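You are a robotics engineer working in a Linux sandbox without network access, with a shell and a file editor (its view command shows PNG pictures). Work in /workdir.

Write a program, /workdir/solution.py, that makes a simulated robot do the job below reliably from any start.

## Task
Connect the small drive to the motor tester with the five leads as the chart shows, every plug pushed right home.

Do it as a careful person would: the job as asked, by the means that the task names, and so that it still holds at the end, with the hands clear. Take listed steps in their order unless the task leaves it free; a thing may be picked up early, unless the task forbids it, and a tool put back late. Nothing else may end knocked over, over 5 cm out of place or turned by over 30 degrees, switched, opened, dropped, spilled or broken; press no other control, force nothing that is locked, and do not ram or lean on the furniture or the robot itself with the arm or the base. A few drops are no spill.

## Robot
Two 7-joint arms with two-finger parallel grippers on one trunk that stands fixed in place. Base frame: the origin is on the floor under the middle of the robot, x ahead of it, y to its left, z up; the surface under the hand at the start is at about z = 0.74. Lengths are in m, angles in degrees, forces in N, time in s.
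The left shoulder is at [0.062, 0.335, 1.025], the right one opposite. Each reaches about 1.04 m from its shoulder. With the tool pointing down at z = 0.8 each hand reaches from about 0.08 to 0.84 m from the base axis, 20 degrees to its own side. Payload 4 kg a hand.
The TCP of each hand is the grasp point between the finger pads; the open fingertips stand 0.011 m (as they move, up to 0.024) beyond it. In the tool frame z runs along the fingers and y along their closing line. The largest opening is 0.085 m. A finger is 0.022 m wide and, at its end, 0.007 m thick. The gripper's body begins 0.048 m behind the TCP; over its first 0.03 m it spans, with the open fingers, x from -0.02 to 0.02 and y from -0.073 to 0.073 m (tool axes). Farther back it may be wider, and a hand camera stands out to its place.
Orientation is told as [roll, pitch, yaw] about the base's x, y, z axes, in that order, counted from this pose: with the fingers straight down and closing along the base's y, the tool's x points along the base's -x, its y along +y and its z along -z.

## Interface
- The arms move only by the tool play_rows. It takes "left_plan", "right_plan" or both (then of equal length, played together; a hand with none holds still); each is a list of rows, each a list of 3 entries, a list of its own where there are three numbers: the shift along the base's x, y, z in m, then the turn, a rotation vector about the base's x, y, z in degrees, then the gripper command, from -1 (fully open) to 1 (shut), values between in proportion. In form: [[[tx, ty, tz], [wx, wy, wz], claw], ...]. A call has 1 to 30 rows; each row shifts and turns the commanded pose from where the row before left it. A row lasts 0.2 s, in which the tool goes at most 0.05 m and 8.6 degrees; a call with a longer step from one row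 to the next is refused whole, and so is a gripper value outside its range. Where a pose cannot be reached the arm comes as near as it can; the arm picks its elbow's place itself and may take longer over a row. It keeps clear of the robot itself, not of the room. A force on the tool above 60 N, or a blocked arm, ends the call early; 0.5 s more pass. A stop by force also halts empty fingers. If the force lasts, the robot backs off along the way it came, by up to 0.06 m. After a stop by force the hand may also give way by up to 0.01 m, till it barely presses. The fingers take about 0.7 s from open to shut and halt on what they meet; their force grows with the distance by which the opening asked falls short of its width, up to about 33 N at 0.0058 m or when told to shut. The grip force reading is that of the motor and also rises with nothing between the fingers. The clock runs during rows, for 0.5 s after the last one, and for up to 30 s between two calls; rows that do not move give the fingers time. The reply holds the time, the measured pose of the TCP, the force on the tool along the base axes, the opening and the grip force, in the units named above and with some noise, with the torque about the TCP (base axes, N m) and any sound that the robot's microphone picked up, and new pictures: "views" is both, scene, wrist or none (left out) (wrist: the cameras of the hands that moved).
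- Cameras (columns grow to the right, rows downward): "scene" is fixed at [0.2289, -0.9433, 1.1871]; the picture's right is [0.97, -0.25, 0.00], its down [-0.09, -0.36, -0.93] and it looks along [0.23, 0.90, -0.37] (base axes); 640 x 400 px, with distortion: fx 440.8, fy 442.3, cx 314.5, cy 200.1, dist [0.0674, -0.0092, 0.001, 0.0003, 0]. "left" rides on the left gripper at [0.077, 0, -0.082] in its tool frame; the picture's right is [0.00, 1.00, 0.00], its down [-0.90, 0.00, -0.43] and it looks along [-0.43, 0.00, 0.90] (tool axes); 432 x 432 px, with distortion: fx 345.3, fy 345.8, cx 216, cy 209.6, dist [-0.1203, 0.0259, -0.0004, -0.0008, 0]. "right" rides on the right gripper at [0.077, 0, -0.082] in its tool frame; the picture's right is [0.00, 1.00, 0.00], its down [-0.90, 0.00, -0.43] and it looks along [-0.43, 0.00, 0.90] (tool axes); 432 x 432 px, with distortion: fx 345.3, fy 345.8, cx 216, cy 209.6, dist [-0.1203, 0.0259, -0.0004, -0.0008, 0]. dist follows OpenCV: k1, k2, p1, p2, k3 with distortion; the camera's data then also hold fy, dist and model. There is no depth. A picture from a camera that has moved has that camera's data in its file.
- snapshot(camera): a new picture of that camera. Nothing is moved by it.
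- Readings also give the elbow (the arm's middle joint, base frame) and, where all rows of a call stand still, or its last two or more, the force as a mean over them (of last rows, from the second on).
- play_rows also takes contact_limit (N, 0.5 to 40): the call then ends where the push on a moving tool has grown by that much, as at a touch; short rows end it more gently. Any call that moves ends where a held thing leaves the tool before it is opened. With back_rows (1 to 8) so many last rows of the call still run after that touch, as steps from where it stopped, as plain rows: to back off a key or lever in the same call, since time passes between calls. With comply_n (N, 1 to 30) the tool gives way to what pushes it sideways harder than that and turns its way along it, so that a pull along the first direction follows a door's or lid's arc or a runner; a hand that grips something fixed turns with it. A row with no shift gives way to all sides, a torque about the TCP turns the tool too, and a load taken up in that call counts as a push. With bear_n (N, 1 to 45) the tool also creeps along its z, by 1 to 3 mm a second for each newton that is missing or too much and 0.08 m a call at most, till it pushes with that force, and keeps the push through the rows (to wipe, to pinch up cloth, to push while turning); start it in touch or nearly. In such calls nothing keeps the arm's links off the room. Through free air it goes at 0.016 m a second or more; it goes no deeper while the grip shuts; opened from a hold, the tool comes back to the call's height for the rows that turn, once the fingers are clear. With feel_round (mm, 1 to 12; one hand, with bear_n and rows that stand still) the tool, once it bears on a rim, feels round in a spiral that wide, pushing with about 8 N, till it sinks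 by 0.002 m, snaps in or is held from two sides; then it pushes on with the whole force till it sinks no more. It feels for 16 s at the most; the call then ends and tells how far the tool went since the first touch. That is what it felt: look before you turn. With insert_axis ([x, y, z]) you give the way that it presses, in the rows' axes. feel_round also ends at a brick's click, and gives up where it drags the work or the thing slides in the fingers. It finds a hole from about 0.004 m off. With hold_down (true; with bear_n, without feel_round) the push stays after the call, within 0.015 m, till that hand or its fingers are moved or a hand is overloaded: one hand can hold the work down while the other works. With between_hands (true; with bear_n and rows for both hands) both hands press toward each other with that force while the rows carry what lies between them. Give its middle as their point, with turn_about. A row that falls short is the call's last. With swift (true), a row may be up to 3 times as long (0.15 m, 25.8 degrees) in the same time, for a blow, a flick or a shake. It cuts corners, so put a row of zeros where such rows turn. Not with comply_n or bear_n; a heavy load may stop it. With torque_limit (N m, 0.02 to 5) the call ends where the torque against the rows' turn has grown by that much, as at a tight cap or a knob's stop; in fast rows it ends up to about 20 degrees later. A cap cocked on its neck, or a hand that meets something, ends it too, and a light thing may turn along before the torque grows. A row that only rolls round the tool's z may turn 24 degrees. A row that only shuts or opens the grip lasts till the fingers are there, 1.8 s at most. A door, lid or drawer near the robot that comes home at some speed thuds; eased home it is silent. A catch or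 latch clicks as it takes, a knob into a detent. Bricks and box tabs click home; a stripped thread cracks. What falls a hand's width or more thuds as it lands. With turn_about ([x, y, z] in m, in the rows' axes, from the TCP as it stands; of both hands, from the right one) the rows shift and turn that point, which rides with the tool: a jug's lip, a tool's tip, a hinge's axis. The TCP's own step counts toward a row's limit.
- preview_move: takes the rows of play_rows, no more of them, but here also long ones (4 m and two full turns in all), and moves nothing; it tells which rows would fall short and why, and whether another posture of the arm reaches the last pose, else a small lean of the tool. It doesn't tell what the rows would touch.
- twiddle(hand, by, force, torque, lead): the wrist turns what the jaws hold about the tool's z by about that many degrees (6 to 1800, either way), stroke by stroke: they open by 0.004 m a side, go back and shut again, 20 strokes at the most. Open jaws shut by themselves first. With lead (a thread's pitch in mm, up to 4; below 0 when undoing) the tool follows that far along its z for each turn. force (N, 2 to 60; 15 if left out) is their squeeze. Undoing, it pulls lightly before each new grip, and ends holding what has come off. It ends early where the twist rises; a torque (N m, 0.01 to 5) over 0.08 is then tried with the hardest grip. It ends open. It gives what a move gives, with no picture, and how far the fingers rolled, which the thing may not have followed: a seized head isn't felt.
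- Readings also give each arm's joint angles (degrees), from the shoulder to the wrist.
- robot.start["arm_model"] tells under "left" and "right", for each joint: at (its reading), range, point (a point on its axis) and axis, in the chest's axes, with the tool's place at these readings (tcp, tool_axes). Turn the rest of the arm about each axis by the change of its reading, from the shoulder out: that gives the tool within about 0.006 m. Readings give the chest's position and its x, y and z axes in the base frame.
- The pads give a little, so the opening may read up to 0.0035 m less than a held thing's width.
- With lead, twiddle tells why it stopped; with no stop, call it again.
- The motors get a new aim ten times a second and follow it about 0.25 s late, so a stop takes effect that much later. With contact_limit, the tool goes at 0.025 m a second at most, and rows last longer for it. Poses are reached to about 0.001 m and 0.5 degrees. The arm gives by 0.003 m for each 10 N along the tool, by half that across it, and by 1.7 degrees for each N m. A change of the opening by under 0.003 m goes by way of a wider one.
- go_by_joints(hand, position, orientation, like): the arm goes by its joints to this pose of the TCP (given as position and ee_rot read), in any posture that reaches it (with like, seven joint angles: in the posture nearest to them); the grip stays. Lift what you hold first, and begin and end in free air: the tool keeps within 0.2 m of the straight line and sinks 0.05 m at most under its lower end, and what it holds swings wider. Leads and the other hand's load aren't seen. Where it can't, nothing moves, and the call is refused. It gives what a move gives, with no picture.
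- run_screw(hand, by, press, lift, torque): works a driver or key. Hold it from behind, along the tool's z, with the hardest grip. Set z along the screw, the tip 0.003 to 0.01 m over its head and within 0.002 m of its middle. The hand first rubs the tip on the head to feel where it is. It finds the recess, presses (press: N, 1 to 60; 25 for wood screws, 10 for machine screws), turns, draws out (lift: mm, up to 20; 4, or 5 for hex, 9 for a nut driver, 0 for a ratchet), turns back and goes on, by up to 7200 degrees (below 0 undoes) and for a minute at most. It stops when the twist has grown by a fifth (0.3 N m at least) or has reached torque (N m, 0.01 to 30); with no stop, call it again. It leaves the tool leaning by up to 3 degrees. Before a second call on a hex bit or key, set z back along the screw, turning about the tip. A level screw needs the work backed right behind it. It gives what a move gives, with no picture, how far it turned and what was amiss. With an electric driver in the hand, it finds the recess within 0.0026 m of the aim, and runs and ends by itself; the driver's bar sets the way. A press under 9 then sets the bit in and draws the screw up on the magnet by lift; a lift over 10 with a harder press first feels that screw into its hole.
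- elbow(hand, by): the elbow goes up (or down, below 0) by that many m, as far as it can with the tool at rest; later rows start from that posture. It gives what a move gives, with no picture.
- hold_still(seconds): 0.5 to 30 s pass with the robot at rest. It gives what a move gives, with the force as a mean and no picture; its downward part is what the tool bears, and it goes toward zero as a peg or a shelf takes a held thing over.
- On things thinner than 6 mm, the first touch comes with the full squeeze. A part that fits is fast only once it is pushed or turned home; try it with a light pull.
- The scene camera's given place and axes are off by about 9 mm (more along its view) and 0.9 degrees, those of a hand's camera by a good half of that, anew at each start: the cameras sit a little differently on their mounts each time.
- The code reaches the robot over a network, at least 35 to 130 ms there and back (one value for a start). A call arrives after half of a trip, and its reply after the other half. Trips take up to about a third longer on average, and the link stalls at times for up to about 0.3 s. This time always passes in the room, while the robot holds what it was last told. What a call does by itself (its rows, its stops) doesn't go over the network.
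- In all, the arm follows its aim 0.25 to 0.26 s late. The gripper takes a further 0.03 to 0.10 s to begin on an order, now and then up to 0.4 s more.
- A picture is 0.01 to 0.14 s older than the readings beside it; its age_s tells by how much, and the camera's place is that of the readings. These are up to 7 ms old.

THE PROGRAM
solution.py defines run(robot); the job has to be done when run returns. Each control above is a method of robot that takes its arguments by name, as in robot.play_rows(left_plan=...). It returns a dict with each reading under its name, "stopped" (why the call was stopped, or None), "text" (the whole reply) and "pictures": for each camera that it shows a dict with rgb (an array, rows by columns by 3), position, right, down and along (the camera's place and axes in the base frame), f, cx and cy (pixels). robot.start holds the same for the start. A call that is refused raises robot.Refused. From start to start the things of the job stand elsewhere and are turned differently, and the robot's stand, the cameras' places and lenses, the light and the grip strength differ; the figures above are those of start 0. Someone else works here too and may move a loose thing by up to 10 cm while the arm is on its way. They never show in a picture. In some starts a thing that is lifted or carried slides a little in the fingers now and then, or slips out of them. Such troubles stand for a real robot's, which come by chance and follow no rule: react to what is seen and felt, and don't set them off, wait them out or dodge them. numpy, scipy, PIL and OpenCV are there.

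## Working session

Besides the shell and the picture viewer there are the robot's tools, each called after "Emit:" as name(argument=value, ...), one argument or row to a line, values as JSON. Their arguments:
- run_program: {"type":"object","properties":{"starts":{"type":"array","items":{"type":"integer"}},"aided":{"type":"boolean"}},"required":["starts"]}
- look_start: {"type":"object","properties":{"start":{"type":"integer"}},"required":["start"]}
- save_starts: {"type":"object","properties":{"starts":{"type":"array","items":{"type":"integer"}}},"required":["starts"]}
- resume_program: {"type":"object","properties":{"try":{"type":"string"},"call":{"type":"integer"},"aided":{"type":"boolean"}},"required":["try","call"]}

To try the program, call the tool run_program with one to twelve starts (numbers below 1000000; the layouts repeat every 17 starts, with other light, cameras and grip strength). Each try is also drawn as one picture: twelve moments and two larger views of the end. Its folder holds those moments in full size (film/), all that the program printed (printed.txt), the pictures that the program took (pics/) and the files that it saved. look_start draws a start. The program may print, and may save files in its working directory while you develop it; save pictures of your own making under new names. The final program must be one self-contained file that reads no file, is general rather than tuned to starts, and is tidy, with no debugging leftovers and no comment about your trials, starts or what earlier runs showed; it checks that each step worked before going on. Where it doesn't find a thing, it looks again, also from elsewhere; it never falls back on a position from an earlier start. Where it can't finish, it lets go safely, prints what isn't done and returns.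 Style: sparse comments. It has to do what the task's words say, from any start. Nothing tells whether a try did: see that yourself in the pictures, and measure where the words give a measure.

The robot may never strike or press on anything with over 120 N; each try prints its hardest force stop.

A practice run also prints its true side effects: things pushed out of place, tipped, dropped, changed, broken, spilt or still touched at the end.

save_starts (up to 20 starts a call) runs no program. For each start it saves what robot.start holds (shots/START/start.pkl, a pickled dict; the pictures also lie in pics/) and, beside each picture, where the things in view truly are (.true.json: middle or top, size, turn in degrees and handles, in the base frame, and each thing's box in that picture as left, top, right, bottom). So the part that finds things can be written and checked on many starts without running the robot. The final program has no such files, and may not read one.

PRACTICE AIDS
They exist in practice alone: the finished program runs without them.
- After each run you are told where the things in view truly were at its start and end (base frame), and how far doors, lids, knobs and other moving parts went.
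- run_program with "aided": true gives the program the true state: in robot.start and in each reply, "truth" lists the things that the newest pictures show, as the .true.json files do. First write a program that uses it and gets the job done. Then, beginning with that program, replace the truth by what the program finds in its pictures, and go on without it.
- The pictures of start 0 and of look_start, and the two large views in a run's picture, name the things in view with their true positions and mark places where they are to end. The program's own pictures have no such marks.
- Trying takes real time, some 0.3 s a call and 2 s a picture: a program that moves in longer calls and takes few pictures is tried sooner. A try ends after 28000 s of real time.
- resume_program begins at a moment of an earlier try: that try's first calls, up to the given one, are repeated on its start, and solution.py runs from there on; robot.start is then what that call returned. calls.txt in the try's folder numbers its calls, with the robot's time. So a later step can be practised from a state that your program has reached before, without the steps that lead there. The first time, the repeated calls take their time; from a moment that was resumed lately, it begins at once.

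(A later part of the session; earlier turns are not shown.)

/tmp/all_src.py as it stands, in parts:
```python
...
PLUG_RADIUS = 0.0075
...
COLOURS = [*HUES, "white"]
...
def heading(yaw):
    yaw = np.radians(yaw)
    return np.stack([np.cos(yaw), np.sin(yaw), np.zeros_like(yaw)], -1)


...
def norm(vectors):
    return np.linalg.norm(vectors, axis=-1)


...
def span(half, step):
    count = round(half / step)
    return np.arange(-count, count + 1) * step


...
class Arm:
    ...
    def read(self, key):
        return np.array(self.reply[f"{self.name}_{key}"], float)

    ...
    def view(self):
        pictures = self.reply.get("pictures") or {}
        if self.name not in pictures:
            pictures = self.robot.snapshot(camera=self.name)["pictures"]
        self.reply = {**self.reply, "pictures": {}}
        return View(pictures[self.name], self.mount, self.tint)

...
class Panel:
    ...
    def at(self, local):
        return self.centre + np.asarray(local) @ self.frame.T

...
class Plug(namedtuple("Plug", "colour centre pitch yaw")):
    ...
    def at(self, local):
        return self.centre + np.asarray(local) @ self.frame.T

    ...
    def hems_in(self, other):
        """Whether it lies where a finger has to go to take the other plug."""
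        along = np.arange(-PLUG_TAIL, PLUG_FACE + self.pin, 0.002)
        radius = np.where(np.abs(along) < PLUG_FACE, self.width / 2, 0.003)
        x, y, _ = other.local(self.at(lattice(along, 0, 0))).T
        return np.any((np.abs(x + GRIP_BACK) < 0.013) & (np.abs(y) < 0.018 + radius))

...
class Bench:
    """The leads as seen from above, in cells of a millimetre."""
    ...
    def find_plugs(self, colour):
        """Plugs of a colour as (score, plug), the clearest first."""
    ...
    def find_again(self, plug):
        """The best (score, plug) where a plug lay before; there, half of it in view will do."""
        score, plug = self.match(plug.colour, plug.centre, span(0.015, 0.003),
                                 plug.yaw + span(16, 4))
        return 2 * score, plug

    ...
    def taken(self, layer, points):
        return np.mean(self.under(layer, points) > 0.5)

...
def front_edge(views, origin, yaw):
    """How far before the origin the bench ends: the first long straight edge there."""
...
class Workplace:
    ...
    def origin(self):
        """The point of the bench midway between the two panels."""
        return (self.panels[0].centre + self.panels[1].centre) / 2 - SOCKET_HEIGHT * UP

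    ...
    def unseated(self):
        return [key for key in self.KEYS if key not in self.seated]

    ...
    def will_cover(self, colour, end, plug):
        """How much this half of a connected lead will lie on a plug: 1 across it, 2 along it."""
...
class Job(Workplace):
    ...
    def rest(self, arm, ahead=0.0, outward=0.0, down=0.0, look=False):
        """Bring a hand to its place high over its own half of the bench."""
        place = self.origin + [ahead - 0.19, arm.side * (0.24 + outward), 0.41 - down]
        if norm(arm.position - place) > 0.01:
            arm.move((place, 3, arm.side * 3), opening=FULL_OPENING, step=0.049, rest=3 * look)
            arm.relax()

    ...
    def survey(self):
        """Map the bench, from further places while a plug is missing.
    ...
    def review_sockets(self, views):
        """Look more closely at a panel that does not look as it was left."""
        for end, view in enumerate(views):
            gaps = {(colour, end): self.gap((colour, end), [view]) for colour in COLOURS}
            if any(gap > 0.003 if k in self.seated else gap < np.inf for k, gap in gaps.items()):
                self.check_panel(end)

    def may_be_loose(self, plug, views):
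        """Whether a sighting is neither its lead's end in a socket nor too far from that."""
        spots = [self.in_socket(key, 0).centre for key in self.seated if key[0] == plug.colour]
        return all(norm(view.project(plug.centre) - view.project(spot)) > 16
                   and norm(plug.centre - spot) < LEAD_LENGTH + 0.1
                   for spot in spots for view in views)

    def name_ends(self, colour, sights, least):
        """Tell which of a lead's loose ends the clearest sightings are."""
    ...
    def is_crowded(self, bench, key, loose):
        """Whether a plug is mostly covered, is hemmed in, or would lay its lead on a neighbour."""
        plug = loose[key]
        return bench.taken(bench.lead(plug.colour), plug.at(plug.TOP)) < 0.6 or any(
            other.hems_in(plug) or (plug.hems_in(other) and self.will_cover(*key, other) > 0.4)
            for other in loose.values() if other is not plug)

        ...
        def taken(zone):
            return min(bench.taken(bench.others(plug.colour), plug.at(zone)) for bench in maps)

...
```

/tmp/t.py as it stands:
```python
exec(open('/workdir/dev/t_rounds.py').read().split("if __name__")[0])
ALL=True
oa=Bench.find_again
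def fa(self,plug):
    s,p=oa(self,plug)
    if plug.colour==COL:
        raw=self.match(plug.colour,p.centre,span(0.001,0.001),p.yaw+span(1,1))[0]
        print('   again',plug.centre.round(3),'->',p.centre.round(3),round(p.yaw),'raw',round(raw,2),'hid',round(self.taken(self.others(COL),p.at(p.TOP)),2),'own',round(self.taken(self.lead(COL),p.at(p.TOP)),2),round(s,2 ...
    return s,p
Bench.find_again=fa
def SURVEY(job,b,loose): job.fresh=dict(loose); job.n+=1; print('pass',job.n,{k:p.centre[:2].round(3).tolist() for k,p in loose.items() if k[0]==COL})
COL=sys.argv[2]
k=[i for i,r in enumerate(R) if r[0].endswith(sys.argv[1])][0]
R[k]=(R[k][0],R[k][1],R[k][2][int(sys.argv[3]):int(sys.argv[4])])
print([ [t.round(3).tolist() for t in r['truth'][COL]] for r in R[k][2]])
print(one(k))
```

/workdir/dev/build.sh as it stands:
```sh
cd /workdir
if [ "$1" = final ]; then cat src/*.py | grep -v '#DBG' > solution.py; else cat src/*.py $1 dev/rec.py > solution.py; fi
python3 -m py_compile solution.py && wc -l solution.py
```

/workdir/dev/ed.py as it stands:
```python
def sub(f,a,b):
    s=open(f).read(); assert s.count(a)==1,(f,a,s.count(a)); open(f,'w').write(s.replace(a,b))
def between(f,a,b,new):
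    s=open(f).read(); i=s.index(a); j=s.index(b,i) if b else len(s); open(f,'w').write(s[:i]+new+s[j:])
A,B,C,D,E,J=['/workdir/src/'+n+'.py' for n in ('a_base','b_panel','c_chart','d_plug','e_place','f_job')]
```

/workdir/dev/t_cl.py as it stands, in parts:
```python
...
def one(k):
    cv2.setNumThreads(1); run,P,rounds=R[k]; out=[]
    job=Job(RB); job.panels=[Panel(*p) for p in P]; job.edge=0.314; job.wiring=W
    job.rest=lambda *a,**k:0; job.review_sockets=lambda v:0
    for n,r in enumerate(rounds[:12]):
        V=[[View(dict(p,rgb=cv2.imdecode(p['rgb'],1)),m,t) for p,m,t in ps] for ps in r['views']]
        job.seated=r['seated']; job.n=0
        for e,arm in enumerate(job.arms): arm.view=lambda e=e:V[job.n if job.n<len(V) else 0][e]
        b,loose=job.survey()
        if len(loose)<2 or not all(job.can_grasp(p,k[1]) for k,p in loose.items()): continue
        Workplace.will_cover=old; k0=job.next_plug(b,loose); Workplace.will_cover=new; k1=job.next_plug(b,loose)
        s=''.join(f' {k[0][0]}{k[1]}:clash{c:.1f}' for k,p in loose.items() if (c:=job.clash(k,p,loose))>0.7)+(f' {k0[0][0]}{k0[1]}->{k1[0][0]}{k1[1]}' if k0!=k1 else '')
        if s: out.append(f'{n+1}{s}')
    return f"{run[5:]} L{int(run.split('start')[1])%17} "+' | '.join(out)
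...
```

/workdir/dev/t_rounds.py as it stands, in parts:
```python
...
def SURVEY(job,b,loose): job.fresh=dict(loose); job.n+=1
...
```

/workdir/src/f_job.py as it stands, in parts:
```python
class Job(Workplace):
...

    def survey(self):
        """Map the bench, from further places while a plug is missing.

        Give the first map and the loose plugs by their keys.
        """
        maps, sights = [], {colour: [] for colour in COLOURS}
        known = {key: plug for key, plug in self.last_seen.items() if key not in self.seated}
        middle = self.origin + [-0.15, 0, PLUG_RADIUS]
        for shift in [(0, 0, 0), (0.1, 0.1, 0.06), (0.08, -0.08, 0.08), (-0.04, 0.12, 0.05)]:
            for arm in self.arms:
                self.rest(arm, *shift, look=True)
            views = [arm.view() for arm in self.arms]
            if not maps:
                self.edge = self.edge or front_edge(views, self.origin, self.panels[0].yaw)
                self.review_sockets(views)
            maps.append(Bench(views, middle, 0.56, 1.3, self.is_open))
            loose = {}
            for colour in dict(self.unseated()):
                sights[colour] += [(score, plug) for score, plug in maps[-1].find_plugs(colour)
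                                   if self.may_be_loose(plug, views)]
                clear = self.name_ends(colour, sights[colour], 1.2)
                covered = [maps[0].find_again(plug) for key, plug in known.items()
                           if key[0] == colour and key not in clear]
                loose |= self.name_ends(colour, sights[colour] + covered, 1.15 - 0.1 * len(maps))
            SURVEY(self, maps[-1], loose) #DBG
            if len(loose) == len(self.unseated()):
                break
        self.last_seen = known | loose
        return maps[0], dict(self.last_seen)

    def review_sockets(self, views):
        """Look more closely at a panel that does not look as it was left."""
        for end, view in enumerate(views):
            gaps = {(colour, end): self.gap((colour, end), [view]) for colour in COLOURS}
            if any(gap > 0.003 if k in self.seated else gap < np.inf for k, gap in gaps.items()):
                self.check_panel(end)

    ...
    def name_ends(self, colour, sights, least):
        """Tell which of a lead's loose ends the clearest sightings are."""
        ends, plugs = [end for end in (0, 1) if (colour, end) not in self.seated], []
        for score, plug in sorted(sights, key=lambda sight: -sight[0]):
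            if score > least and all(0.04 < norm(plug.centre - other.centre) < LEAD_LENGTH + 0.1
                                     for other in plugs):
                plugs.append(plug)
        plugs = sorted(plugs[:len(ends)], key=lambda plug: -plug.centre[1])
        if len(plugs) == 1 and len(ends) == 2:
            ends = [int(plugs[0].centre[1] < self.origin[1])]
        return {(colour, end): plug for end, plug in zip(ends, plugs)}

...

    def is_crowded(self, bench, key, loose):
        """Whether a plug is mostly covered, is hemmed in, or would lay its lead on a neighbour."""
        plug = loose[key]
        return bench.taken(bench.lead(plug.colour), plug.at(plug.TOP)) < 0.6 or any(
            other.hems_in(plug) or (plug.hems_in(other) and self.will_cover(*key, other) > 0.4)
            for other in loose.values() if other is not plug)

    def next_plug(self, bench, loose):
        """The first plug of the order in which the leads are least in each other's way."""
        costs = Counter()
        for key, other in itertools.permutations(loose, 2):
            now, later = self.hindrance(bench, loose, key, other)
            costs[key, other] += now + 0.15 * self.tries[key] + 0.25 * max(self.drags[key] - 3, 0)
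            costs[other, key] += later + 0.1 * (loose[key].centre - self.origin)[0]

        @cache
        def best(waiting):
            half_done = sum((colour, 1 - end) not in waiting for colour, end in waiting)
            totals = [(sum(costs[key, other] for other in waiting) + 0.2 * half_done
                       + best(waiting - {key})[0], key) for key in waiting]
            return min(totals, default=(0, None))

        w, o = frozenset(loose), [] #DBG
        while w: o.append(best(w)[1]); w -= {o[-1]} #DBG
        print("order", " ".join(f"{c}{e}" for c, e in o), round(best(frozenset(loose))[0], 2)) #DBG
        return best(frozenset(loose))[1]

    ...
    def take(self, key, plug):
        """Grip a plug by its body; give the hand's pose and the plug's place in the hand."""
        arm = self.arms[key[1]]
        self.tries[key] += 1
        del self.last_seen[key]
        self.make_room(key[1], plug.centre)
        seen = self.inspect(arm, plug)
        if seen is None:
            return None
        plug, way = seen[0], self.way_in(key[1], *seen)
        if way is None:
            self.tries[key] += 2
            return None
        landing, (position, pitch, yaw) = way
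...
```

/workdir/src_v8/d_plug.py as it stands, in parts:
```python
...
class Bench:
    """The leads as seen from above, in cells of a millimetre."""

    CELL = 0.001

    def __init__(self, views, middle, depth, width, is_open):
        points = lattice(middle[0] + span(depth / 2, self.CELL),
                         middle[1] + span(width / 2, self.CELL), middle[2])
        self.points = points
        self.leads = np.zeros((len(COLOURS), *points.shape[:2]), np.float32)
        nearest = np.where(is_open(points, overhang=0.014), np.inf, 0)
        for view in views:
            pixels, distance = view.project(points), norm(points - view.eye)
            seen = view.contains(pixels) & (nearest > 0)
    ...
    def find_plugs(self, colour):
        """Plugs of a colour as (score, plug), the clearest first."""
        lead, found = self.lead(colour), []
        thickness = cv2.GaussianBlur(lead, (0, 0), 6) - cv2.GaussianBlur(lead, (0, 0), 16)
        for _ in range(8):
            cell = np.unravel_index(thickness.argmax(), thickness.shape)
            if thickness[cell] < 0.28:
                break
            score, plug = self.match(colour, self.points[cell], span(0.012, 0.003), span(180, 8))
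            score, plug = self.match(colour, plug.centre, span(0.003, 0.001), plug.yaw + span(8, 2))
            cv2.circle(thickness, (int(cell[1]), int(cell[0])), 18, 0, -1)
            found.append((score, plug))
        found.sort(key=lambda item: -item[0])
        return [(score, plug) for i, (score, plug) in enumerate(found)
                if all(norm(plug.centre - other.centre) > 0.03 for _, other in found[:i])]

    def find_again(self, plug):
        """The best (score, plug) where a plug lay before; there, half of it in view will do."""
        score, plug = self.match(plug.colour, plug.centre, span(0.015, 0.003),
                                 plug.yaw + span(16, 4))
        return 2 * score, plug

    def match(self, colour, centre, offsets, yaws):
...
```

```bash
cd /workdir && cat > /tmp/e.py <<'EOF'
exec(open('dev/ed.py').read())
between(J,'    def survey(self):','    def review_sockets','''    def survey(self):
        """Map the bench; while a plug is missing, look from elsewhere and accept fainter signs.

        Give the first map and the loose plugs by their keys.
        """
        maps, sights = [], {colour: [] for colour in COLOURS}
        middle = self.origin + [-0.15, 0, PLUG_RADIUS]
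        shifts = [(0, 0, 0), (0.1, 0.1, 0.06), (0.08, -0.08, 0.08), (-0.04, 0.12, 0.05)]
        for shift, least in zip(shifts, (1.05, 0.95, 0.85, 0.4)):
            for arm in self.arms:
                self.rest(arm, *shift, look=True)
            views = [arm.view() for arm in self.arms]
            if not maps:
                self.edge = self.edge or front_edge(views, self.origin, self.panels[0].yaw)
                self.review_sockets(views)
            maps.append(Bench(views, middle, 0.56, 1.3, self.is_open))
            loose = {}
            for colour in dict(self.unseated()):
                sights[colour] += [(score, plug) for score, plug in maps[-1].find_plugs(colour)
                                   if self.may_be_loose(plug, views)]
                clear = self.name_ends(colour, sights[colour], Bench.CLEAR)
                self.last_seen |= clear
                covered = [maps[0].find_again(plug) for key, plug in self.last_seen.items()
                           if key[0] == colour and key not in clear]
                loose |= self.name_ends(colour, sights[colour] + covered, least)
            SURVEY(self, maps[-1], loose) #DBG
            if len(loose) == len(self.unseated()):
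                break
        return maps[0], loose

''')
sub(J,'''            ends = [int(plugs[0].centre[1] < self.origin[1])]
''','''            expected = [self.last_seen.get((colour, end), self.panels[end]).centre for end in ends]
            ends.sort(key=lambda end: norm(plugs[0].centre - expected[end]))
''')
sub(J,'        del self.last_seen[key]\n','        self.last_seen.pop(key, None)\n')
sub(D,'''    CELL = 0.001
''','''    CELL = 0.001
    CLEAR = 1.2
''')
sub(D,'''        """Plugs of a colour as (score, plug), the clearest first."""
        lead, found = self.lead(colour), []
''','''        """Plugs of a colour as (score, plug); a faint one counts less where the lead runs on."""
        lead, found = self.lead(colour), []
        ahead = heading(span(50, 2))[:, None] * np.arange(0.04, 0.1, 0.002)[:, None]
''')
sub(D,'''            found.append((score, plug))
''','''            doubtful = score < self.CLEAR and self.taken(lead, plug.at(ahead)) > 0.01
            found.append((score - 0.4 * doubtful, plug))
''')
sub(D,'''        return 2 * score, plug
''','''        return 2 * score + 0.7 * self.taken(self.others(plug.colour), plug.at(plug.TOP)), plug
''')
between(J,'    def is_crowded','    def next_plug','''    def is_crowded(self, bench, key, loose):
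        """Whether a plug is half covered, is hemmed in, or would lay its lead on a neighbour."""
        plug = loose[key]
        own, others = (bench.taken(layer, plug.at(plug.TOP))
                       for layer in (bench.lead(plug.colour), bench.others(plug.colour)))
        return (own < 0.6 and others > 0.05) or any(
            other.hems_in(plug) or (plug.hems_in(other) and self.will_cover(*key, other) > 0.4)
            for other in loose.values() if other is not plug)

''')
EOF
python3 /tmp/e.py; awk 'length>100 && !/#DBG/ {print FILENAME": "FNR}' src/*.py; sh dev/build.sh
sed -i "s/job.seated=r\['seated'\]; job.n=0/job.seated=r['seated']; job.n=0; [job.last_seen.pop(k,0) for k in job.seated]/" dev/t_rounds.py dev/t_cl.py;  OMP_NUM_THREADS=1 timeout 570 python3 dev/t_rounds.py
```

```text
1431 solution.py
020_start106 16 b0:ok-0.3
020_start117 0 b1:ok-0.5
021_start122 15 b1:ok-0.3 w1:ok-0.0
021_start134 0 b1:FALSE-0.5 | 13 w0:ok-0.7
022_start123 9 g1:FALSE | 10 g1:FALSE | 11 g1:FALSE | 12 g1:FALSE | 13 g1:FALSE | 14 g1:FALSE | 15 g1:FALSE | 16 g1:FALSE | 17 g1:FALSE | 18 g1:FALSE | 19 g1:FALSE-0.5 | 20 g1:FALSE-0.6 | 21 g1:FALSE-0.6 | 22 g1:FALSE-0.6
022_start135 10 g0:ok-0.3
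023_start123 6 g0:ok-0.7 | 7 g0:ok-0.5 | 8 g0:ok-0.4 | 9 g0:ok-0.5 | 10 g0:ok-0.4 | 11 g0:ok-0.5 | 12 g0:ok-0.4 | 13 g0:ok-0.4 | 14 g0:ok-0.3 | 15 g0:ok-0.4 | 16 g0:ok-0.3 | 17 g0:ok-0.3 | 18 g0:ok-0.3 | 19 g0:ok-0.4 | 20 g0:ok-0.3
023_start140 6 g0:ok-0.3 | 7 g0:ok-0.3 | 8 g0:ok-0.3 | 9 g0:ok-0.3 | 10 g0:ok-0.1 | 11 g0:ok-0.1 | 12 g0:ok-0.0 | 13 g0:ok-0.6
024_start151 0 b1:ok-0.4
024_start168 0 b1:FALSE-0.5
028_start2004 0 b1:ok-0.4
028_start2010 6 g0:ok-0.2 | 7 g0:ok-0.7 | 11 g0:ok-0.5 | 12 g0:ok-0.5 | 13 g0:ok-0.4 | 14 g0:ok-0.4 w1:ok-0.7 | 15 g0:ok-0.6 | 16 g0:ok-0.3 | 19 g0:ok-0.7 | 20 g0:ok-0.5 | 22 g0:ok-0.0 | 23 g0:ok-0.0
028_start225 6 g0:FALSE-0.6 | 7 g0:FALSE-0.5 | 8 g0:FALSE-0.5 | 9 g0:FALSE-0.5 | 10 g0:ok-0.6 | 11 g0:ok-0.6
Counter({'ok': 547, 'ok-0.3': 13, 'FALSE': 10, 'ok-0.4': 10, 'ok-0.5': 7, 'FALSE-0.5': 6, 'ok-0.7': 5, 'ok-0.0': 4, 'FALSE-0.6': 4, 'ok-0.6': 4, 'ok-0.1': 2, 'ok-0.2': 1})
```

```bash
cd /workdir && cat > /tmp/e.py <<'EOF'
exec(open('dev/ed.py').read())
sub(J,'''                           if key[0] == colour and key not in clear]
''','''                           if key[0] == colour and key not in clear.keys() | self.seated]
''')
sub(D,'''        return 2 * score + 0.7 * self.taken(self.others(plug.colour), plug.at(plug.TOP)), plug
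''','''        hidden = self.taken(self.others(plug.colour), plug.at(plug.TOP))
        return min(2 * score + 0.7 * hidden, self.CLEAR), plug
''')
EOF
python3 /tmp/e.py; awk 'length>100 && !/#DBG/ {print FILENAME": "FNR}' src/*.py; sh dev/build.sh; OMP_NUM_THREADS=1 python3 /tmp/t.py 028_start225 green 3 11 | cut -c1-260 & OMP_NUM_THREADS=1 python3 /tmp/t.py 024_start168 blue 0 2 > /tmp/o2; wait; cut -c1-260 /tmp/o2
```

```text
1432 solution.py
[[[0.398, 0.199, 0.748], [0.495, -0.345, 0.747]], [[0.397, 0.2, 0.747], [0.497, -0.347, 0.747]], [[0.398, 0.201, 0.747], [0.493, -0.335, 0.747]], [[0.398, 0.201, 0.747], [0.493, -0.335, 0.747]], [[0.398, 0.201, 0.747], [0.493, -0.335, 0.747]], [[0.398, 0.201, 
pass 1 {('green', 0): [0.396, 0.195], ('green', 1): [0.496, -0.343]}
pass 1 {('green', 0): [0.395, 0.195], ('green', 1): [0.498, -0.346]}
   again [0.395 0.195 0.747] -> [0.392 0.201 0.747] 72 raw 0.9 hid 0.2 own 0.63 1.2 | [(1.5, [0.493, -0.334]), (0.9, [0.392, 0.202]), (0.49, [0.381, -0.022])]
pass 1 {('green', 0): [0.392, 0.201], ('green', 1): [0.493, -0.334]}
   again [0.395 0.195 0.747] -> [0.395 0.195 0.747] 76 raw 0.74 hid 0.62 own 0.25 1.2 | [(1.5, [0.493, -0.333]), (0.46, [0.379, -0.016])]
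pass 1 {('green', 0): [0.395, 0.195], ('green', 1): [0.493, -0.333]}
   again [0.395 0.195 0.747] -> [0.392 0.207 0.747] 72 raw 0.4 hid 0.07 own 0.38 0.8 | [(1.5, [0.493, -0.333]), (0.54, [0.381, -0.022])]
pass 1 {('green', 1): [0.493, -0.333]}
   again [0.395 0.195 0.747] -> [0.392 0.207 0.747] 72 raw 0.4 hid 0.07 own 0.38 0.8 | [(1.5, [0.493, -0.333]), (0.54, [0.381, -0.022])]
pass 2 {('green', 1): [0.493, -0.333]}
   again [0.395 0.195 0.747] -> [0.392 0.207 0.747] 72 raw 0.4 hid 0.07 own 0.38 0.8 | [(1.5, [0.493, -0.333]), (0.54, [0.381, -0.022])]
pass 3 {('green', 1): [0.493, -0.333]}
   again [0.395 0.195 0.747] -> [0.392 0.207 0.747] 72 raw 0.4 hid 0.07 own 0.38 0.8 | [(1.5, [0.493, -0.333]), (0.54, [0.381, -0.022])]
pass 4 {('green', 0): [0.392, 0.207], ('green', 1): [0.493, -0.333]}
   again [0.395 0.195 0.747] -> [0.392 0.21  0.747] 72 raw 0.4 hid 0.04 own 0.37 0.81 | [(1.5, [0.493, -0.333]), (0.53, [0.381, -0.023])]
pass 1 {('green', 1): [0.493, -0.333]}
   again [0.395 0.195 0.747] -> [0.392 0.21  0.747] 72 raw 0.4 hid 0.04 own 0.37 0.81 | [(1.5, [0.493, -0.333]), (0.53, [0.381, -0.023])]
pass 2 {('green', 1): [0.493, -0.333]}
   again [0.395 0.195 0.747] -> [0.392 0.21  0.747] 72 raw 0.4 hid 0.04 own 0.37 0.81 | [(1.5, [0.493, -0.333]), (0.53, [0.381, -0.023])]
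pass 3 {('green', 1): [0.493, -0.333]}
   again [0.395 0.195 0.747] -> [0.392 0.21  0.747] 72 raw 0.4 hid 0.04 own 0.37 0.81 | [(1.5, [0.493, -0.333]), (0.53, [0.381, -0.023])]
pass 4 {('green', 0): [0.392, 0.21], ('green', 1): [0.493, -0.333]}
   again [0.395 0.195 0.747] -> [0.392 0.207 0.747] 72 raw 0.4 hid 0.1 own 0.4 0.87 | [(1.5, [0.493, -0.333]), (0.53, [0.381, -0.022])]
pass 1 {('green', 1): [0.493, -0.333]}
   again [0.395 0.195 0.747] -> [0.392 0.207 0.747] 72 raw 0.4 hid 0.1 own 0.4 0.87 | [(1.5, [0.493, -0.333]), (0.53, [0.381, -0.022])]
pass 2 {('green', 1): [0.493, -0.333]}
   again [0.395 0.195 0.747] -> [0.392 0.207 0.747] 72 raw 0.4 hid 0.1 own 0.4 0.87 | [(1.5, [0.493, -0.333]), (0.53, [0.381, -0.022])]
pass 3 {('green', 0): [0.392, 0.207], ('green', 1): [0.493, -0.333]}
   again [0.395 0.195 0.747] -> [0.392 0.21  0.747] 92 raw 0.48 hid 0.34 own 0.51 1.17 | [(1.5, [0.49, -0.328]), (0.61, [0.393, 0.225]), (0.48, [0.393, -0.028])]
pass 1 {('green', 0): [0.392, 0.21], ('green', 1): [0.49, -0.328]}
('runs/028_start225', ['2 g0:ok-0.6', '3 g0:ok-0.2', '4 g0:ok-0.4', '5 g0:ok-0.4', '6 g0:ok-0.4', '7 g0:ok-0.5'], Counter({'ok': 44, 'ok-0.4': 3, 'ok-0.6': 1, 'ok-0.2': 1, 'ok-0.5': 1}))
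[[[0.426, 0.266, 0.747], [0.519, -0.289, 0.748]], [[0.426, 0.266, 0.747], [0.519, -0.29, 0.747]]]
pass 1 {('blue', 0): [0.427, 0.263]}
pass 2 {('blue', 0): [0.427, 0.263]}
pass 3 {('blue', 0): [0.427, 0.263]}
pass 4 {('blue', 0): [0.427, 0.263], ('blue', 1): [0.512, -0.189]}
pass 1 {('blue', 0): [0.427, 0.264], ('blue', 1): [0.518, -0.287]}
('runs/024_start168', ['0 b1:FALSE-0.5'], Counter({'ok': 19, 'FALSE-0.5': 1}))
```

Emit:
run_program(
  starts=[242,259,276,293,310,327,344,185,202,176,160,155],
  aided=true,
)

```text
start 242: the program ran to its end; ended at 797 s after 296 calls; force stops 0; side effects: none; picture: runs/029_start242/film.png
truly, at the start (base frame, m): blue lead middle [0.24, 0.005, 0.743]; blue plug middle [0.234, 0.286, 0.747], turned 1.0 degrees; blue plug middle [0.245, -0.277, 0.747], turned -179.0 degrees; white lead middle [0.31, 0.163, 0.743]; white plug middle [0.3, 0.442, 0.747], turned 2.0 degrees; white plug middle [0.32, -0.117, 0.747], turned -178.0 degrees; red lead middle [0.44, -0.052, 0.743]; red plug middle [0.465, 0.229, 0.747], turned -5.0 degrees; red plug middle [0.419, -0.332, 0.747], turned 176.0 degrees; green lead middle [0.449, -0.043, 0.744]; green plug middle [0.403, 0.235, 0.747], turned 7.0 degrees; green plug middle [0.49, -0.322, 0.747], turned -175.0 degrees; yellow lead middle [0.38, 0.089, 0.743]; yellow plug middle [0.389, 0.371, 0.747], turned -2.0 degrees; yellow plug middle [0.371, -0.192, 0.747], turned 178.0 degrees; wiring chart middle [0.793, 0.05, 0.963], turned -90.0 degrees
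truly, at the end (base frame, m): blue lead middle [0.359, 0.07, 0.768]; blue plug middle [0.496, 0.2, 0.796], turned -90.0 degrees; blue plug middle [0.496, -0.055, 0.796], turned -90.0 degrees; white lead middle [0.37, -0.021, 0.766]; white plug middle [0.493, 0.11, 0.796], turned -90.0 degrees; white plug middle [0.494, -0.19, 0.796], turned -90.0 degrees; red lead middle [0.391, 0.089, 0.772]; red plug middle [0.496, 0.29, 0.796], turned -90.0 degrees; red plug middle [0.496, -0.1, 0.796], turned -90.0 degrees; green lead middle [0.361, 0.034, 0.766]; green plug middle [0.496, 0.155, 0.796], turned -91.0 degrees; green plug middle [0.496, -0.01, 0.796], turned -90.0 degrees; yellow lead middle [0.39, 0.056, 0.766]; yellow plug middle [0.496, 0.245, 0.796], turned -90.0 degrees; yellow plug middle [0.496, -0.145, 0.796], turned -90.0 degrees
All five leads are connected as the chart shows, and every plug is home.

start 259: the program ran to its end; ended at 782 s after 296 calls; force stops 0; side effects: none; picture: runs/029_start259/film.png
truly, at the start (base frame, m): blue lead middle [0.24, 0.005, 0.743]; blue plug middle [0.234, 0.286, 0.747], turned 1.0 degrees; blue plug middle [0.245, -0.277, 0.747], turned -179.0 degrees; white lead middle [0.31, 0.163, 0.743]; white plug middle [0.3, 0.442, 0.747], turned 2.0 degrees; white plug middle [0.32, -0.117, 0.747], turned -178.0 degrees; red lead middle [0.44, -0.052, 0.743]; red plug middle [0.465, 0.229, 0.747], turned -5.0 degrees; red plug middle [0.419, -0.332, 0.747], turned 176.0 degrees; green lead middle [0.449, -0.043, 0.744]; green plug middle [0.403, 0.235, 0.747], turned 7.0 degrees; green plug middle [0.49, -0.322, 0.747], turned -175.0 degrees; yellow lead middle [0.38, 0.089, 0.743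]; yellow plug middle [0.389, 0.371, 0.747], turned -2.0 degrees; yellow plug middle [0.371, -0.192, 0.747], turned 178.0 degrees; wiring chart middle [0.793, 0.05, 0.963], turned -90.0 degrees
truly, at the end (base frame, m): blue lead middle [0.358, 0.081, 0.772]; blue plug middle [0.496, 0.2, 0.796], turned -90.0 degrees; blue plug middle [0.496, -0.055, 0.796], turned -91.0 degrees; white lead middle [0.372, -0.018, 0.766]; white plug middle [0.493, 0.11, 0.795], turned -90.0 degrees; white plug middle [0.493, -0.19, 0.796], turned -90.0 degrees; red lead middle [0.391, 0.089, 0.773]; red plug middle [0.496, 0.29, 0.796], turned -90.0 degrees; red plug middle [0.496, -0.1, 0.796], turned -90.0 degrees; green lead middle [0.362, 0.031, 0.77]; green plug middle [0.496, 0.155, 0.796], turned 90.0 degrees; green plug middle [0.496, -0.01, 0.796], turned -90.0 degrees; yellow lead middle [0.391, 0.055, 0.768]; yellow plug middle [0.496, 0.245, 0.796], turned -90.0 degrees; yellow plug middle [0.496, -0.145, 0.796], turned -90.0 degrees
All five leads are connected as the chart shows, and every plug is home.

start 276: the program ran to its end; ended at 763 s after 287 calls; force stops 0; side effects: none; picture: runs/029_start276/film.png
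truly, at the start (base frame, m): blue lead middle [0.24, 0.005, 0.743]; blue plug middle [0.234, 0.286, 0.747], turned 1.0 degrees; blue plug middle [0.245, -0.277, 0.747], turned -179.0 degrees; white lead middle [0.31, 0.163, 0.743]; white plug middle [0.3, 0.442, 0.747], turned 2.0 degrees; white plug middle [0.32, -0.117, 0.747], turned -178.0 degrees; red lead middle [0.44, -0.052, 0.743]; red plug middle [0.465, 0.229, 0.747], turned -5.0 degrees; red plug middle [0.419, -0.332, 0.747], turned 176.0 degrees; green lead middle [0.449, -0.043, 0.744]; green plug middle [0.403, 0.235, 0.747], turned 7.0 degrees; green plug middle [0.49, -0.322, 0.747], turned -175.0 degrees; yellow lead middle [0.38, 0.089, 0.743]; yellow plug middle [0.389, 0.371, 0.747], turned -2.0 degrees; yellow plug middle [0.371, -0.192, 0.747], turned 178.0 degrees; wiring chart middle [0.793, 0.05, 0.963], turned -90.0 degrees
truly, at the end (base frame, m): blue lead middle [0.358, 0.069, 0.769]; blue plug middle [0.496, 0.2, 0.796], turned -90.0 degrees; blue plug middle [0.496, -0.055, 0.796], turned -90.0 degrees; white lead middle [0.364, -0.033, 0.774]; white plug middle [0.493, 0.11, 0.796], turned -90.0 degrees; white plug middle [0.493, -0.19, 0.796], turned -90.0 degrees; red lead middle [0.387, 0.09, 0.776]; red plug middle [0.496, 0.29, 0.796], turned -90.0 degrees; red plug middle [0.496, -0.1, 0.796], turned -90.0 degrees; green lead middle [0.354, 0.054, 0.767]; green plug middle [0.496, 0.155, 0.796], turned -160.0 degrees; green plug middle [0.496, -0.01, 0.796], turned -90.0 degrees; yellow lead middle [0.393, 0.059, 0.768]; yellow plug middle [0.496, 0.245, 0.796], turned -90.0 degrees; yellow plug middle [0.496, -0.145, 0.796], turned -90.0 degrees
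All five leads are connected as the chart shows, and every plug is home.

start 293: the program ran to its end; ended at 816 s after 290 calls; force stops 0; side effects: none; picture: runs/029_start293/film.png
truly, at the start (base frame, m): blue lead middle [0.24, 0.005, 0.743]; blue plug middle [0.234, 0.286, 0.747], turned 1.0 degrees; blue plug middle [0.245, -0.277, 0.747], turned -179.0 degrees; white lead middle [0.31, 0.163, 0.743]; white plug middle [0.3, 0.442, 0.747], turned 2.0 degrees; white plug middle [0.32, -0.117, 0.747], turned -178.0 degrees; red lead middle [0.44, -0.052, 0.743]; red plug middle [0.465, 0.229, 0.747], turned -5.0 degrees; red plug middle [0.419, -0.332, 0.747], turned 176.0 degrees; green lead middle [0.449, -0.043, 0.744]; green plug middle [0.403, 0.235, 0.747], turned 7.0 degrees; green plug middle [0.49, -0.322, 0.747], turned -175.0 degrees; yellow lead middle [0.38, 0.089, 0.743]; yellow plug middle [0.389, 0.371, 0.747], turned -2.0 degrees; yellow plug middle [0.371, -0.192, 0.747], turned 178.0 degrees; wiring chart middle [0.793, 0.05, 0.963], turned -90.0 degrees
truly, at the end (base frame, m): blue lead middle [0.36, 0.066, 0.765]; blue plug middle [0.496, 0.2, 0.796], turned -90.0 degrees; blue plug middle [0.496, -0.055, 0.796], turned -90.0 degrees; white lead middle [0.363, -0.034, 0.776]; white plug middle [0.493, 0.11, 0.796], turned -90.0 degrees; white plug middle [0.493, -0.19, 0.796], turned -90.0 degrees; red lead middle [0.388, 0.087, 0.775]; red plug middle [0.496, 0.29, 0.796], turned -90.0 degrees; red plug middle [0.496, -0.1, 0.796], turned -90.0 degrees; green lead middle [0.355, 0.049, 0.77]; green plug middle [0.496, 0.155, 0.796], turned 90.0 degrees; green plug middle [0.496, -0.01, 0.796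], turned -90.0 degrees; yellow lead middle [0.394, 0.059, 0.767]; yellow plug middle [0.496, 0.245, 0.796], turned -90.0 degrees; yellow plug middle [0.496, -0.145, 0.796], turned -91.0 degrees
All five leads are connected as the chart shows, and every plug is home.

start 310: the program ran to its end; ended at 859 s after 317 calls; force stops 0; side effects: none; picture: runs/029_start310/film.png
truly, at the start (base frame, m): blue lead middle [0.24, 0.005, 0.743]; blue plug middle [0.234, 0.287, 0.747], turned 1.0 degrees; blue plug middle [0.245, -0.277, 0.747], turned -179.0 degrees; white lead middle [0.31, 0.163, 0.743]; white plug middle [0.32, -0.117, 0.747], turned -178.0 degrees; red lead middle [0.44, -0.051, 0.743]; red plug middle [0.465, 0.229, 0.747], turned -5.0 degrees; red plug middle [0.419, -0.331, 0.747], turned 176.0 degrees; green lead middle [0.449, -0.043, 0.744]; green plug middle [0.403, 0.235, 0.747], turned 7.0 degrees; green plug middle [0.49, -0.321, 0.747], turned -175.0 degrees; yellow lead middle [0.38, 0.09, 0.743]; yellow plug middle [0.389, 0.371, 0.747], turned -2.0 degrees; yellow plug middle [0.371, -0.192, 0.747], turned 178.0 degrees; ear defenders middle [0.765, 0.54, 0.781], turned -78.0 degrees; wiring chart middle [0.793, 0.05, 0.963], turned -90.0 degrees
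truly, at the end (base frame, m): blue lead middle [0.359, 0.073, 0.767]; blue plug middle [0.496, 0.2, 0.796], turned -90.0 degrees; blue plug middle [0.496, -0.055, 0.796], turned -90.0 degrees; white lead middle [0.371, -0.019, 0.767]; white plug middle [0.493, 0.11, 0.796], turned -90.0 degrees; white plug middle [0.493, -0.189, 0.796], turned -91.0 degrees; red lead middle [0.394, 0.086, 0.768]; red plug middle [0.496, 0.29, 0.796], turned -128.0 degrees; red plug middle [0.496, -0.1, 0.796], turned -90.0 degrees; green lead middle [0.359, 0.035, 0.772]; green plug middle [0.496, 0.155, 0.796], turned -91.0 degrees; green plug middle [0.496, -0.01, 0.796], turned -90.0 degrees; yellow lead middle [0.392, 0.043, 0.766]; yellow plug middle [0.496, 0.245, 0.796], turned -90.0 degrees; yellow plug middle [0.496, -0.145, 0.796], turned -90.0 degrees
All five leads are connected as the chart shows, and every plug is home.

start 327: the program ran to its end; ended at 768 s after 285 calls; force stops 0; side effects: none; picture: runs/029_start327/film.png
truly, at the start (base frame, m): blue lead middle [0.24, 0.005, 0.743]; blue plug middle [0.234, 0.286, 0.747], turned 1.0 degrees; blue plug middle [0.245, -0.277, 0.747], turned -179.0 degrees; white lead middle [0.31, 0.163, 0.743]; white plug middle [0.3, 0.442, 0.747], turned 2.0 degrees; white plug middle [0.32, -0.117, 0.747], turned -178.0 degrees; red lead middle [0.44, -0.052, 0.743]; red plug middle [0.465, 0.229, 0.747], turned -5.0 degrees; red plug middle [0.419, -0.332, 0.747], turned 176.0 degrees; green lead middle [0.449, -0.043, 0.744]; green plug middle [0.403, 0.235, 0.747], turned 7.0 degrees; green plug middle [0.49, -0.322, 0.747], turned -175.0 degrees; yellow lead middle [0.38, 0.089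, 0.743]; yellow plug middle [0.389, 0.371, 0.747], turned -2.0 degrees; yellow plug middle [0.371, -0.192, 0.747], turned 178.0 degrees; wiring chart middle [0.793, 0.05, 0.963], turned -90.0 degrees
truly, at the end (base frame, m): blue lead middle [0.359, 0.072, 0.768]; blue plug middle [0.496, 0.2, 0.796], turned -90.0 degrees; blue plug middle [0.496, -0.055, 0.796], turned -90.0 degrees; white lead middle [0.37, -0.02, 0.766]; white plug middle [0.493, 0.11, 0.796], turned -91.0 degrees; white plug middle [0.493, -0.19, 0.795], turned -90.0 degrees; red lead middle [0.391, 0.088, 0.772]; red plug middle [0.496, 0.29, 0.796], turned -90.0 degrees; red plug middle [0.496, -0.1, 0.796], turned -90.0 degrees; green lead middle [0.361, 0.035, 0.766]; green plug middle [0.496, 0.155, 0.796], turned -90.0 degrees; green plug middle [0.496, -0.01, 0.796], turned -90.0 degrees; yellow lead middle [0.391, 0.056, 0.766]; yellow plug middle [0.496, 0.245, 0.796], turned -90.0 degrees; yellow plug middle [0.496, -0.145, 0.796], turned -89.0 degrees
All five leads are connected as the chart shows, and every plug is home.

start 344: the program ran to its end; ended at 762 s after 284 calls; force stops 0; side effects: none; picture: runs/029_start344/film.png
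truly, at the start (base frame, m): blue lead middle [0.24, 0.005, 0.743]; blue plug middle [0.234, 0.287, 0.747], turned 1.0 degrees; blue plug middle [0.245, -0.277, 0.747], turned -179.0 degrees; white lead middle [0.31, 0.163, 0.743]; white plug middle [0.3, 0.442, 0.747], turned 2.0 degrees; white plug middle [0.32, -0.117, 0.747], turned -178.0 degrees; red lead middle [0.44, -0.051, 0.743]; red plug middle [0.465, 0.229, 0.747], turned -5.0 degrees; red plug middle [0.419, -0.331, 0.747], turned 176.0 degrees; green lead middle [0.449, -0.043, 0.744]; green plug middle [0.403, 0.235, 0.747], turned 7.0 degrees; green plug middle [0.49, -0.321, 0.747], turned -175.0 degrees; yellow lead middle [0.38, 0.09, 0.743]; yellow plug middle [0.389, 0.371, 0.747], turned -2.0 degrees; yellow plug middle [0.371, -0.192, 0.747], turned 178.0 degrees; ear defenders middle [0.765, 0.54, 0.781], turned -78.0 degrees
truly, at the end (base frame, m): blue lead middle [0.357, 0.073, 0.785]; blue plug middle [0.496, 0.2, 0.796], turned -90.0 degrees; blue plug middle [0.496, -0.055, 0.796], turned -90.0 degrees; white lead middle [0.369, -0.029, 0.765]; white plug middle [0.493, 0.11, 0.796], turned -90.0 degrees; white plug middle [0.493, -0.19, 0.796], turned -90.0 degrees; red lead middle [0.39, 0.093, 0.77]; red plug middle [0.496, 0.29, 0.796], turned -90.0 degrees; red plug middle [0.496, -0.1, 0.796], turned -90.0 degrees; green lead middle [0.37, 0.035, 0.774]; green plug middle [0.496, 0.155, 0.796], turned -80.0 degrees; green plug middle [0.496, -0.01, 0.796], turned -90.0 degrees; yellow lead middle [0.393, 0.053, 0.767]; yellow plug middle [0.496, 0.245, 0.796], turned -90.0 degrees; yellow plug middle [0.496, -0.145, 0.796], turned -90.0 degrees
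All five leads are connected as the chart shows, and every plug is home.

start 185: the program ran to its end; ended at 746 s after 293 calls; force stops 0; side effects: none; picture: runs/029_start185/film.png
truly, at the start (base frame, m): blue lead middle [0.474, -0.011, 0.744]; blue plug middle [0.426, 0.266, 0.747], turned 10.0 degrees; blue plug middle [0.519, -0.29, 0.748], turned -175.0 degrees; white lead middle [0.54, -0.066, 0.743]; white plug middle [0.596, 0.206, 0.747], turned -10.0 degrees; white plug middle [0.47, -0.335, 0.747], turned 168.0 degrees; red lead middle [0.505, -0.01, 0.745]; red plug middle [0.487, 0.271, 0.747], turned 4.0 degrees; red plug middle [0.562, -0.284, 0.747], turned -159.0 degrees; green lead middle [0.556, -0.112, 0.75]; green plug middle [0.566, 0.158, 0.748], turned 14.0 degrees; green plug middle [0.551, -0.377, 0.749], turned -151.0 degrees; yellow lead middle [0.636, -0.064, 0.743]; yellow plug middle [0.64, 0.218, 0.747], turned -1.0 degrees; yellow plug middle [0.633, -0.346, 0.747], turned 179.0 degrees
truly, at the end (base frame, m): blue lead middle [0.512, -0.098, 0.764]; blue plug middle [0.646, 0.05, 0.796], turned -89.0 degrees; blue plug middle [0.646, -0.205, 0.796], turned -89.0 degrees; white lead middle [0.54, -0.151, 0.767]; white plug middle [0.643, -0.04, 0.796], turned -90.0 degrees; white plug middle [0.643, -0.34, 0.795], turned -91.0 degrees; red lead middle [0.536, -0.057, 0.767]; red plug middle [0.646, 0.14, 0.796], turned -90.0 degrees; red plug middle [0.646, -0.25, 0.796], turned -90.0 degrees; green lead middle [0.504, -0.105, 0.768]; green plug middle [0.646, 0.005, 0.796], turned -90.0 degrees; green plug middle [0.646, -0.16, 0.796], turned -90.0 degrees; yellow lead middle [0.541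, -0.098, 0.763]; yellow plug middle [0.646, 0.095, 0.796], turned -90.0 degrees; yellow plug middle [0.646, -0.295, 0.796], turned -89.0 degrees
All five leads are connected as the chart shows, and every plug is home.

start 202: the program ran to its end; ended at 850 s after 333 calls; force stops 0; side effects: none; picture: runs/029_start202/film.png
truly, at the start (base frame, m): blue lead middle [0.474, -0.011, 0.744]; blue plug middle [0.426, 0.266, 0.747], turned 10.0 degrees; blue plug middle [0.519, -0.29, 0.748], turned -175.0 degrees; white lead middle [0.54, -0.066, 0.743]; white plug middle [0.596, 0.206, 0.747], turned -10.0 degrees; white plug middle [0.47, -0.335, 0.747], turned 168.0 degrees; red lead middle [0.505, -0.01, 0.745]; red plug middle [0.487, 0.271, 0.747], turned 4.0 degrees; red plug middle [0.562, -0.284, 0.747], turned -159.0 degrees; green lead middle [0.556, -0.112, 0.75]; green plug middle [0.566, 0.158, 0.748], turned 14.0 degrees; green plug middle [0.551, -0.377, 0.749], turned -151.0 degrees; yellow lead middle [0.636, -0.064, 0.743]; yellow plug middle [0.64, 0.218, 0.747], turned -1.0 degrees; yellow plug middle [0.633, -0.346, 0.747], turned 179.0 degrees
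truly, at the end (base frame, m): blue lead middle [0.518, -0.098, 0.767]; blue plug middle [0.646, 0.05, 0.796], turned -90.0 degrees; blue plug middle [0.646, -0.205, 0.796], turned -90.0 degrees; white lead middle [0.534, -0.161, 0.765]; white plug middle [0.643, -0.04, 0.796], turned -90.0 degrees; white plug middle [0.643, -0.34, 0.796], turned -90.0 degrees; red lead middle [0.538, -0.059, 0.766]; red plug middle [0.646, 0.14, 0.796], turned -115.0 degrees; red plug middle [0.646, -0.25, 0.796], turned -90.0 degrees; green lead middle [0.505, -0.109, 0.769]; green plug middle [0.646, 0.005, 0.796], turned -90.0 degrees; green plug middle [0.646, -0.16, 0.796], turned -90.0 degrees; yellow lead middle [0.541, -0.101, 0.765]; yellow plug middle [0.646, 0.095, 0.796], turned -90.0 degrees; yellow plug middle [0.646, -0.295, 0.796], turned -90.0 degrees
All five leads are connected as the chart shows, and every plug is home.

start 176: the program ran to its end; ended at 956 s after 346 calls; force stops 0; side effects: none; picture: runs/029_start176/film.png
truly, at the start (base frame, m): blue lead middle [0.334, 0.004, 0.743]; blue plug middle [0.322, 0.286, 0.747], turned 2.0 degrees; blue plug middle [0.346, -0.278, 0.747], turned -178.0 degrees; white lead middle [0.542, -0.092, 0.744]; white plug middle [0.585, 0.181, 0.747], turned 3.0 degrees; white plug middle [0.469, -0.36, 0.747], turned 169.0 degrees; red lead middle [0.514, 0.132, 0.746]; red plug middle [0.508, 0.412, 0.747], turned -5.0 degrees; red plug middle [0.574, -0.142, 0.748], turned -170.0 degrees; green lead middle [0.517, 0.08, 0.743]; green plug middle [0.584, 0.352, 0.747], turned -8.0 degrees; green plug middle [0.483, -0.191, 0.747], turned -170.0 degrees; yellow lead middle [0.52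, 0.071, 0.747]; yellow plug middle [0.484, 0.35, 0.747], turned 5.0 degrees; yellow plug middle [0.554, -0.205, 0.748], turned 176.0 degrees
truly, at the end (base frame, m): blue lead middle [0.458, 0.078, 0.767]; blue plug middle [0.596, 0.2, 0.796], turned -90.0 degrees; blue plug middle [0.596, -0.055, 0.796], turned -90.0 degrees; white lead middle [0.467, -0.041, 0.763]; white plug middle [0.593, 0.11, 0.796], turned -90.0 degrees; white plug middle [0.593, -0.19, 0.796], turned -90.0 degrees; red lead middle [0.492, 0.095, 0.771]; red plug middle [0.596, 0.29, 0.796], turned -89.0 degrees; red plug middle [0.596, -0.1, 0.796], turned -90.0 degrees; green lead middle [0.46, 0.101, 0.764]; green plug middle [0.596, 0.155, 0.796], turned -91.0 degrees; green plug middle [0.596, -0.01, 0.796], turned -90.0 degrees; yellow lead middle [0.49, 0.05, 0.773]; yellow plug middle [0.596, 0.245, 0.796], turned -89.0 degrees; yellow plug middle [0.596, -0.145, 0.796], turned -91.0 degrees
All five leads are connected as the chart shows, and every plug is home.

start 160: the program ran to its end; ended at 804 s after 294 calls; force stops 0; side effects: none; picture: runs/029_start160/film.png
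truly, at the start (base frame, m): blue lead middle [0.402, -0.092, 0.743]; blue plug middle [0.404, 0.19, 0.747], turned 0.0 degrees; blue plug middle [0.399, -0.374, 0.747], turned 180.0 degrees; white lead middle [0.381, 0.002, 0.743]; white plug middle [0.375, 0.281, 0.747], turned 1.0 degrees; white plug middle [0.386, -0.278, 0.747], turned -179.0 degrees; red lead middle [0.584, 0.013, 0.743]; red plug middle [0.557, 0.294, 0.747], turned 6.0 degrees; red plug middle [0.611, -0.268, 0.747], turned -174.0 degrees; green lead middle [0.623, -0.16, 0.743]; green plug middle [0.622, 0.122, 0.747], turned 0.0 degrees; green plug middle [0.625, -0.442, 0.747], turned -180.0 degrees; yellow lead middle [0.64, -0.069, 0.743]; yellow plug middle [0.63, 0.213, 0.747], turned 2.0 degrees; yellow plug middle [0.65, -0.351, 0.747], turned -178.0 degrees
truly, at the end (base frame, m): blue lead middle [0.509, -0.075, 0.765]; blue plug middle [0.646, 0.05, 0.796], turned -90.0 degrees; blue plug middle [0.646, -0.205, 0.796], turned -90.0 degrees; white lead middle [0.516, -0.187, 0.766]; white plug middle [0.643, -0.04, 0.796], turned -90.0 degrees; white plug middle [0.644, -0.34, 0.796], turned -90.0 degrees; red lead middle [0.542, -0.054, 0.765]; red plug middle [0.646, 0.14, 0.796], turned -90.0 degrees; red plug middle [0.646, -0.25, 0.796], turned -90.0 degrees; green lead middle [0.576, -0.129, 0.761]; green plug middle [0.646, 0.005, 0.796], turned 89.0 degrees; green plug middle [0.646, -0.16, 0.796], turned -90.0 degrees; yellow lead middle [0.568, -0.097, 0.774]; yellow plug middle [0.646, 0.095, 0.796], turned -89.0 degrees; yellow plug middle [0.646, -0.295, 0.796], turned 0.0 degrees
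All five leads are connected as the chart shows, and every plug is home.

start 155: the program ran to its end; ended at 843 s after 324 calls; force stops 0; side effects: none; picture: runs/029_start155/film.png
truly, at the start (base frame, m): blue lead middle [0.35, -0.024, 0.743]; blue plug middle [0.365, 0.258, 0.747], turned -3.0 degrees; blue plug middle [0.335, -0.305, 0.747], turned 177.0 degrees; white lead middle [0.457, -0.234, 0.743]; white plug middle [0.439, 0.045, 0.747], turned 5.0 degrees; white plug middle [0.486, -0.512, 0.747], turned -174.0 degrees; red lead middle [0.408, -0.032, 0.743]; red plug middle [0.404, 0.248, 0.747], turned 7.0 degrees; red plug middle [0.434, -0.306, 0.747], turned -159.0 degrees; green lead middle [0.585, -0.009, 0.743]; green plug middle [0.605, 0.272, 0.747], turned -4.0 degrees; green plug middle [0.564, -0.29, 0.747], turned 176.0 degrees; yellow lead middle [0.509, -0.136, 0.744]; yellow plug middle [0.566, 0.14, 0.747], turned -12.0 degrees; yellow plug middle [0.449, -0.412, 0.748], turned 166.0 degrees
truly, at the end (base frame, m): blue lead middle [0.457, -0.075, 0.77]; blue plug middle [0.596, 0.05, 0.796], turned -90.0 degrees; blue plug middle [0.596, -0.205, 0.796], turned -90.0 degrees; white lead middle [0.465, -0.19, 0.77]; white plug middle [0.593, -0.04, 0.797], turned -90.0 degrees; white plug middle [0.593, -0.34, 0.796], turned -90.0 degrees; red lead middle [0.488, -0.054, 0.775]; red plug middle [0.596, 0.14, 0.796], turned -90.0 degrees; red plug middle [0.596, -0.25, 0.796], turned -90.0 degrees; green lead middle [0.455, -0.084, 0.763]; green plug middle [0.596, 0.005, 0.796], turned -90.0 degrees; green plug middle [0.596, -0.16, 0.796], turned -90.0 degrees; yellow lead middle [0.489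, -0.101, 0.766]; yellow plug middle [0.596, 0.095, 0.796], turned -90.0 degrees; yellow plug middle [0.596, -0.295, 0.796], turned -90.0 degrees
All five leads are connected as the chart shows, and every plug is home.
```

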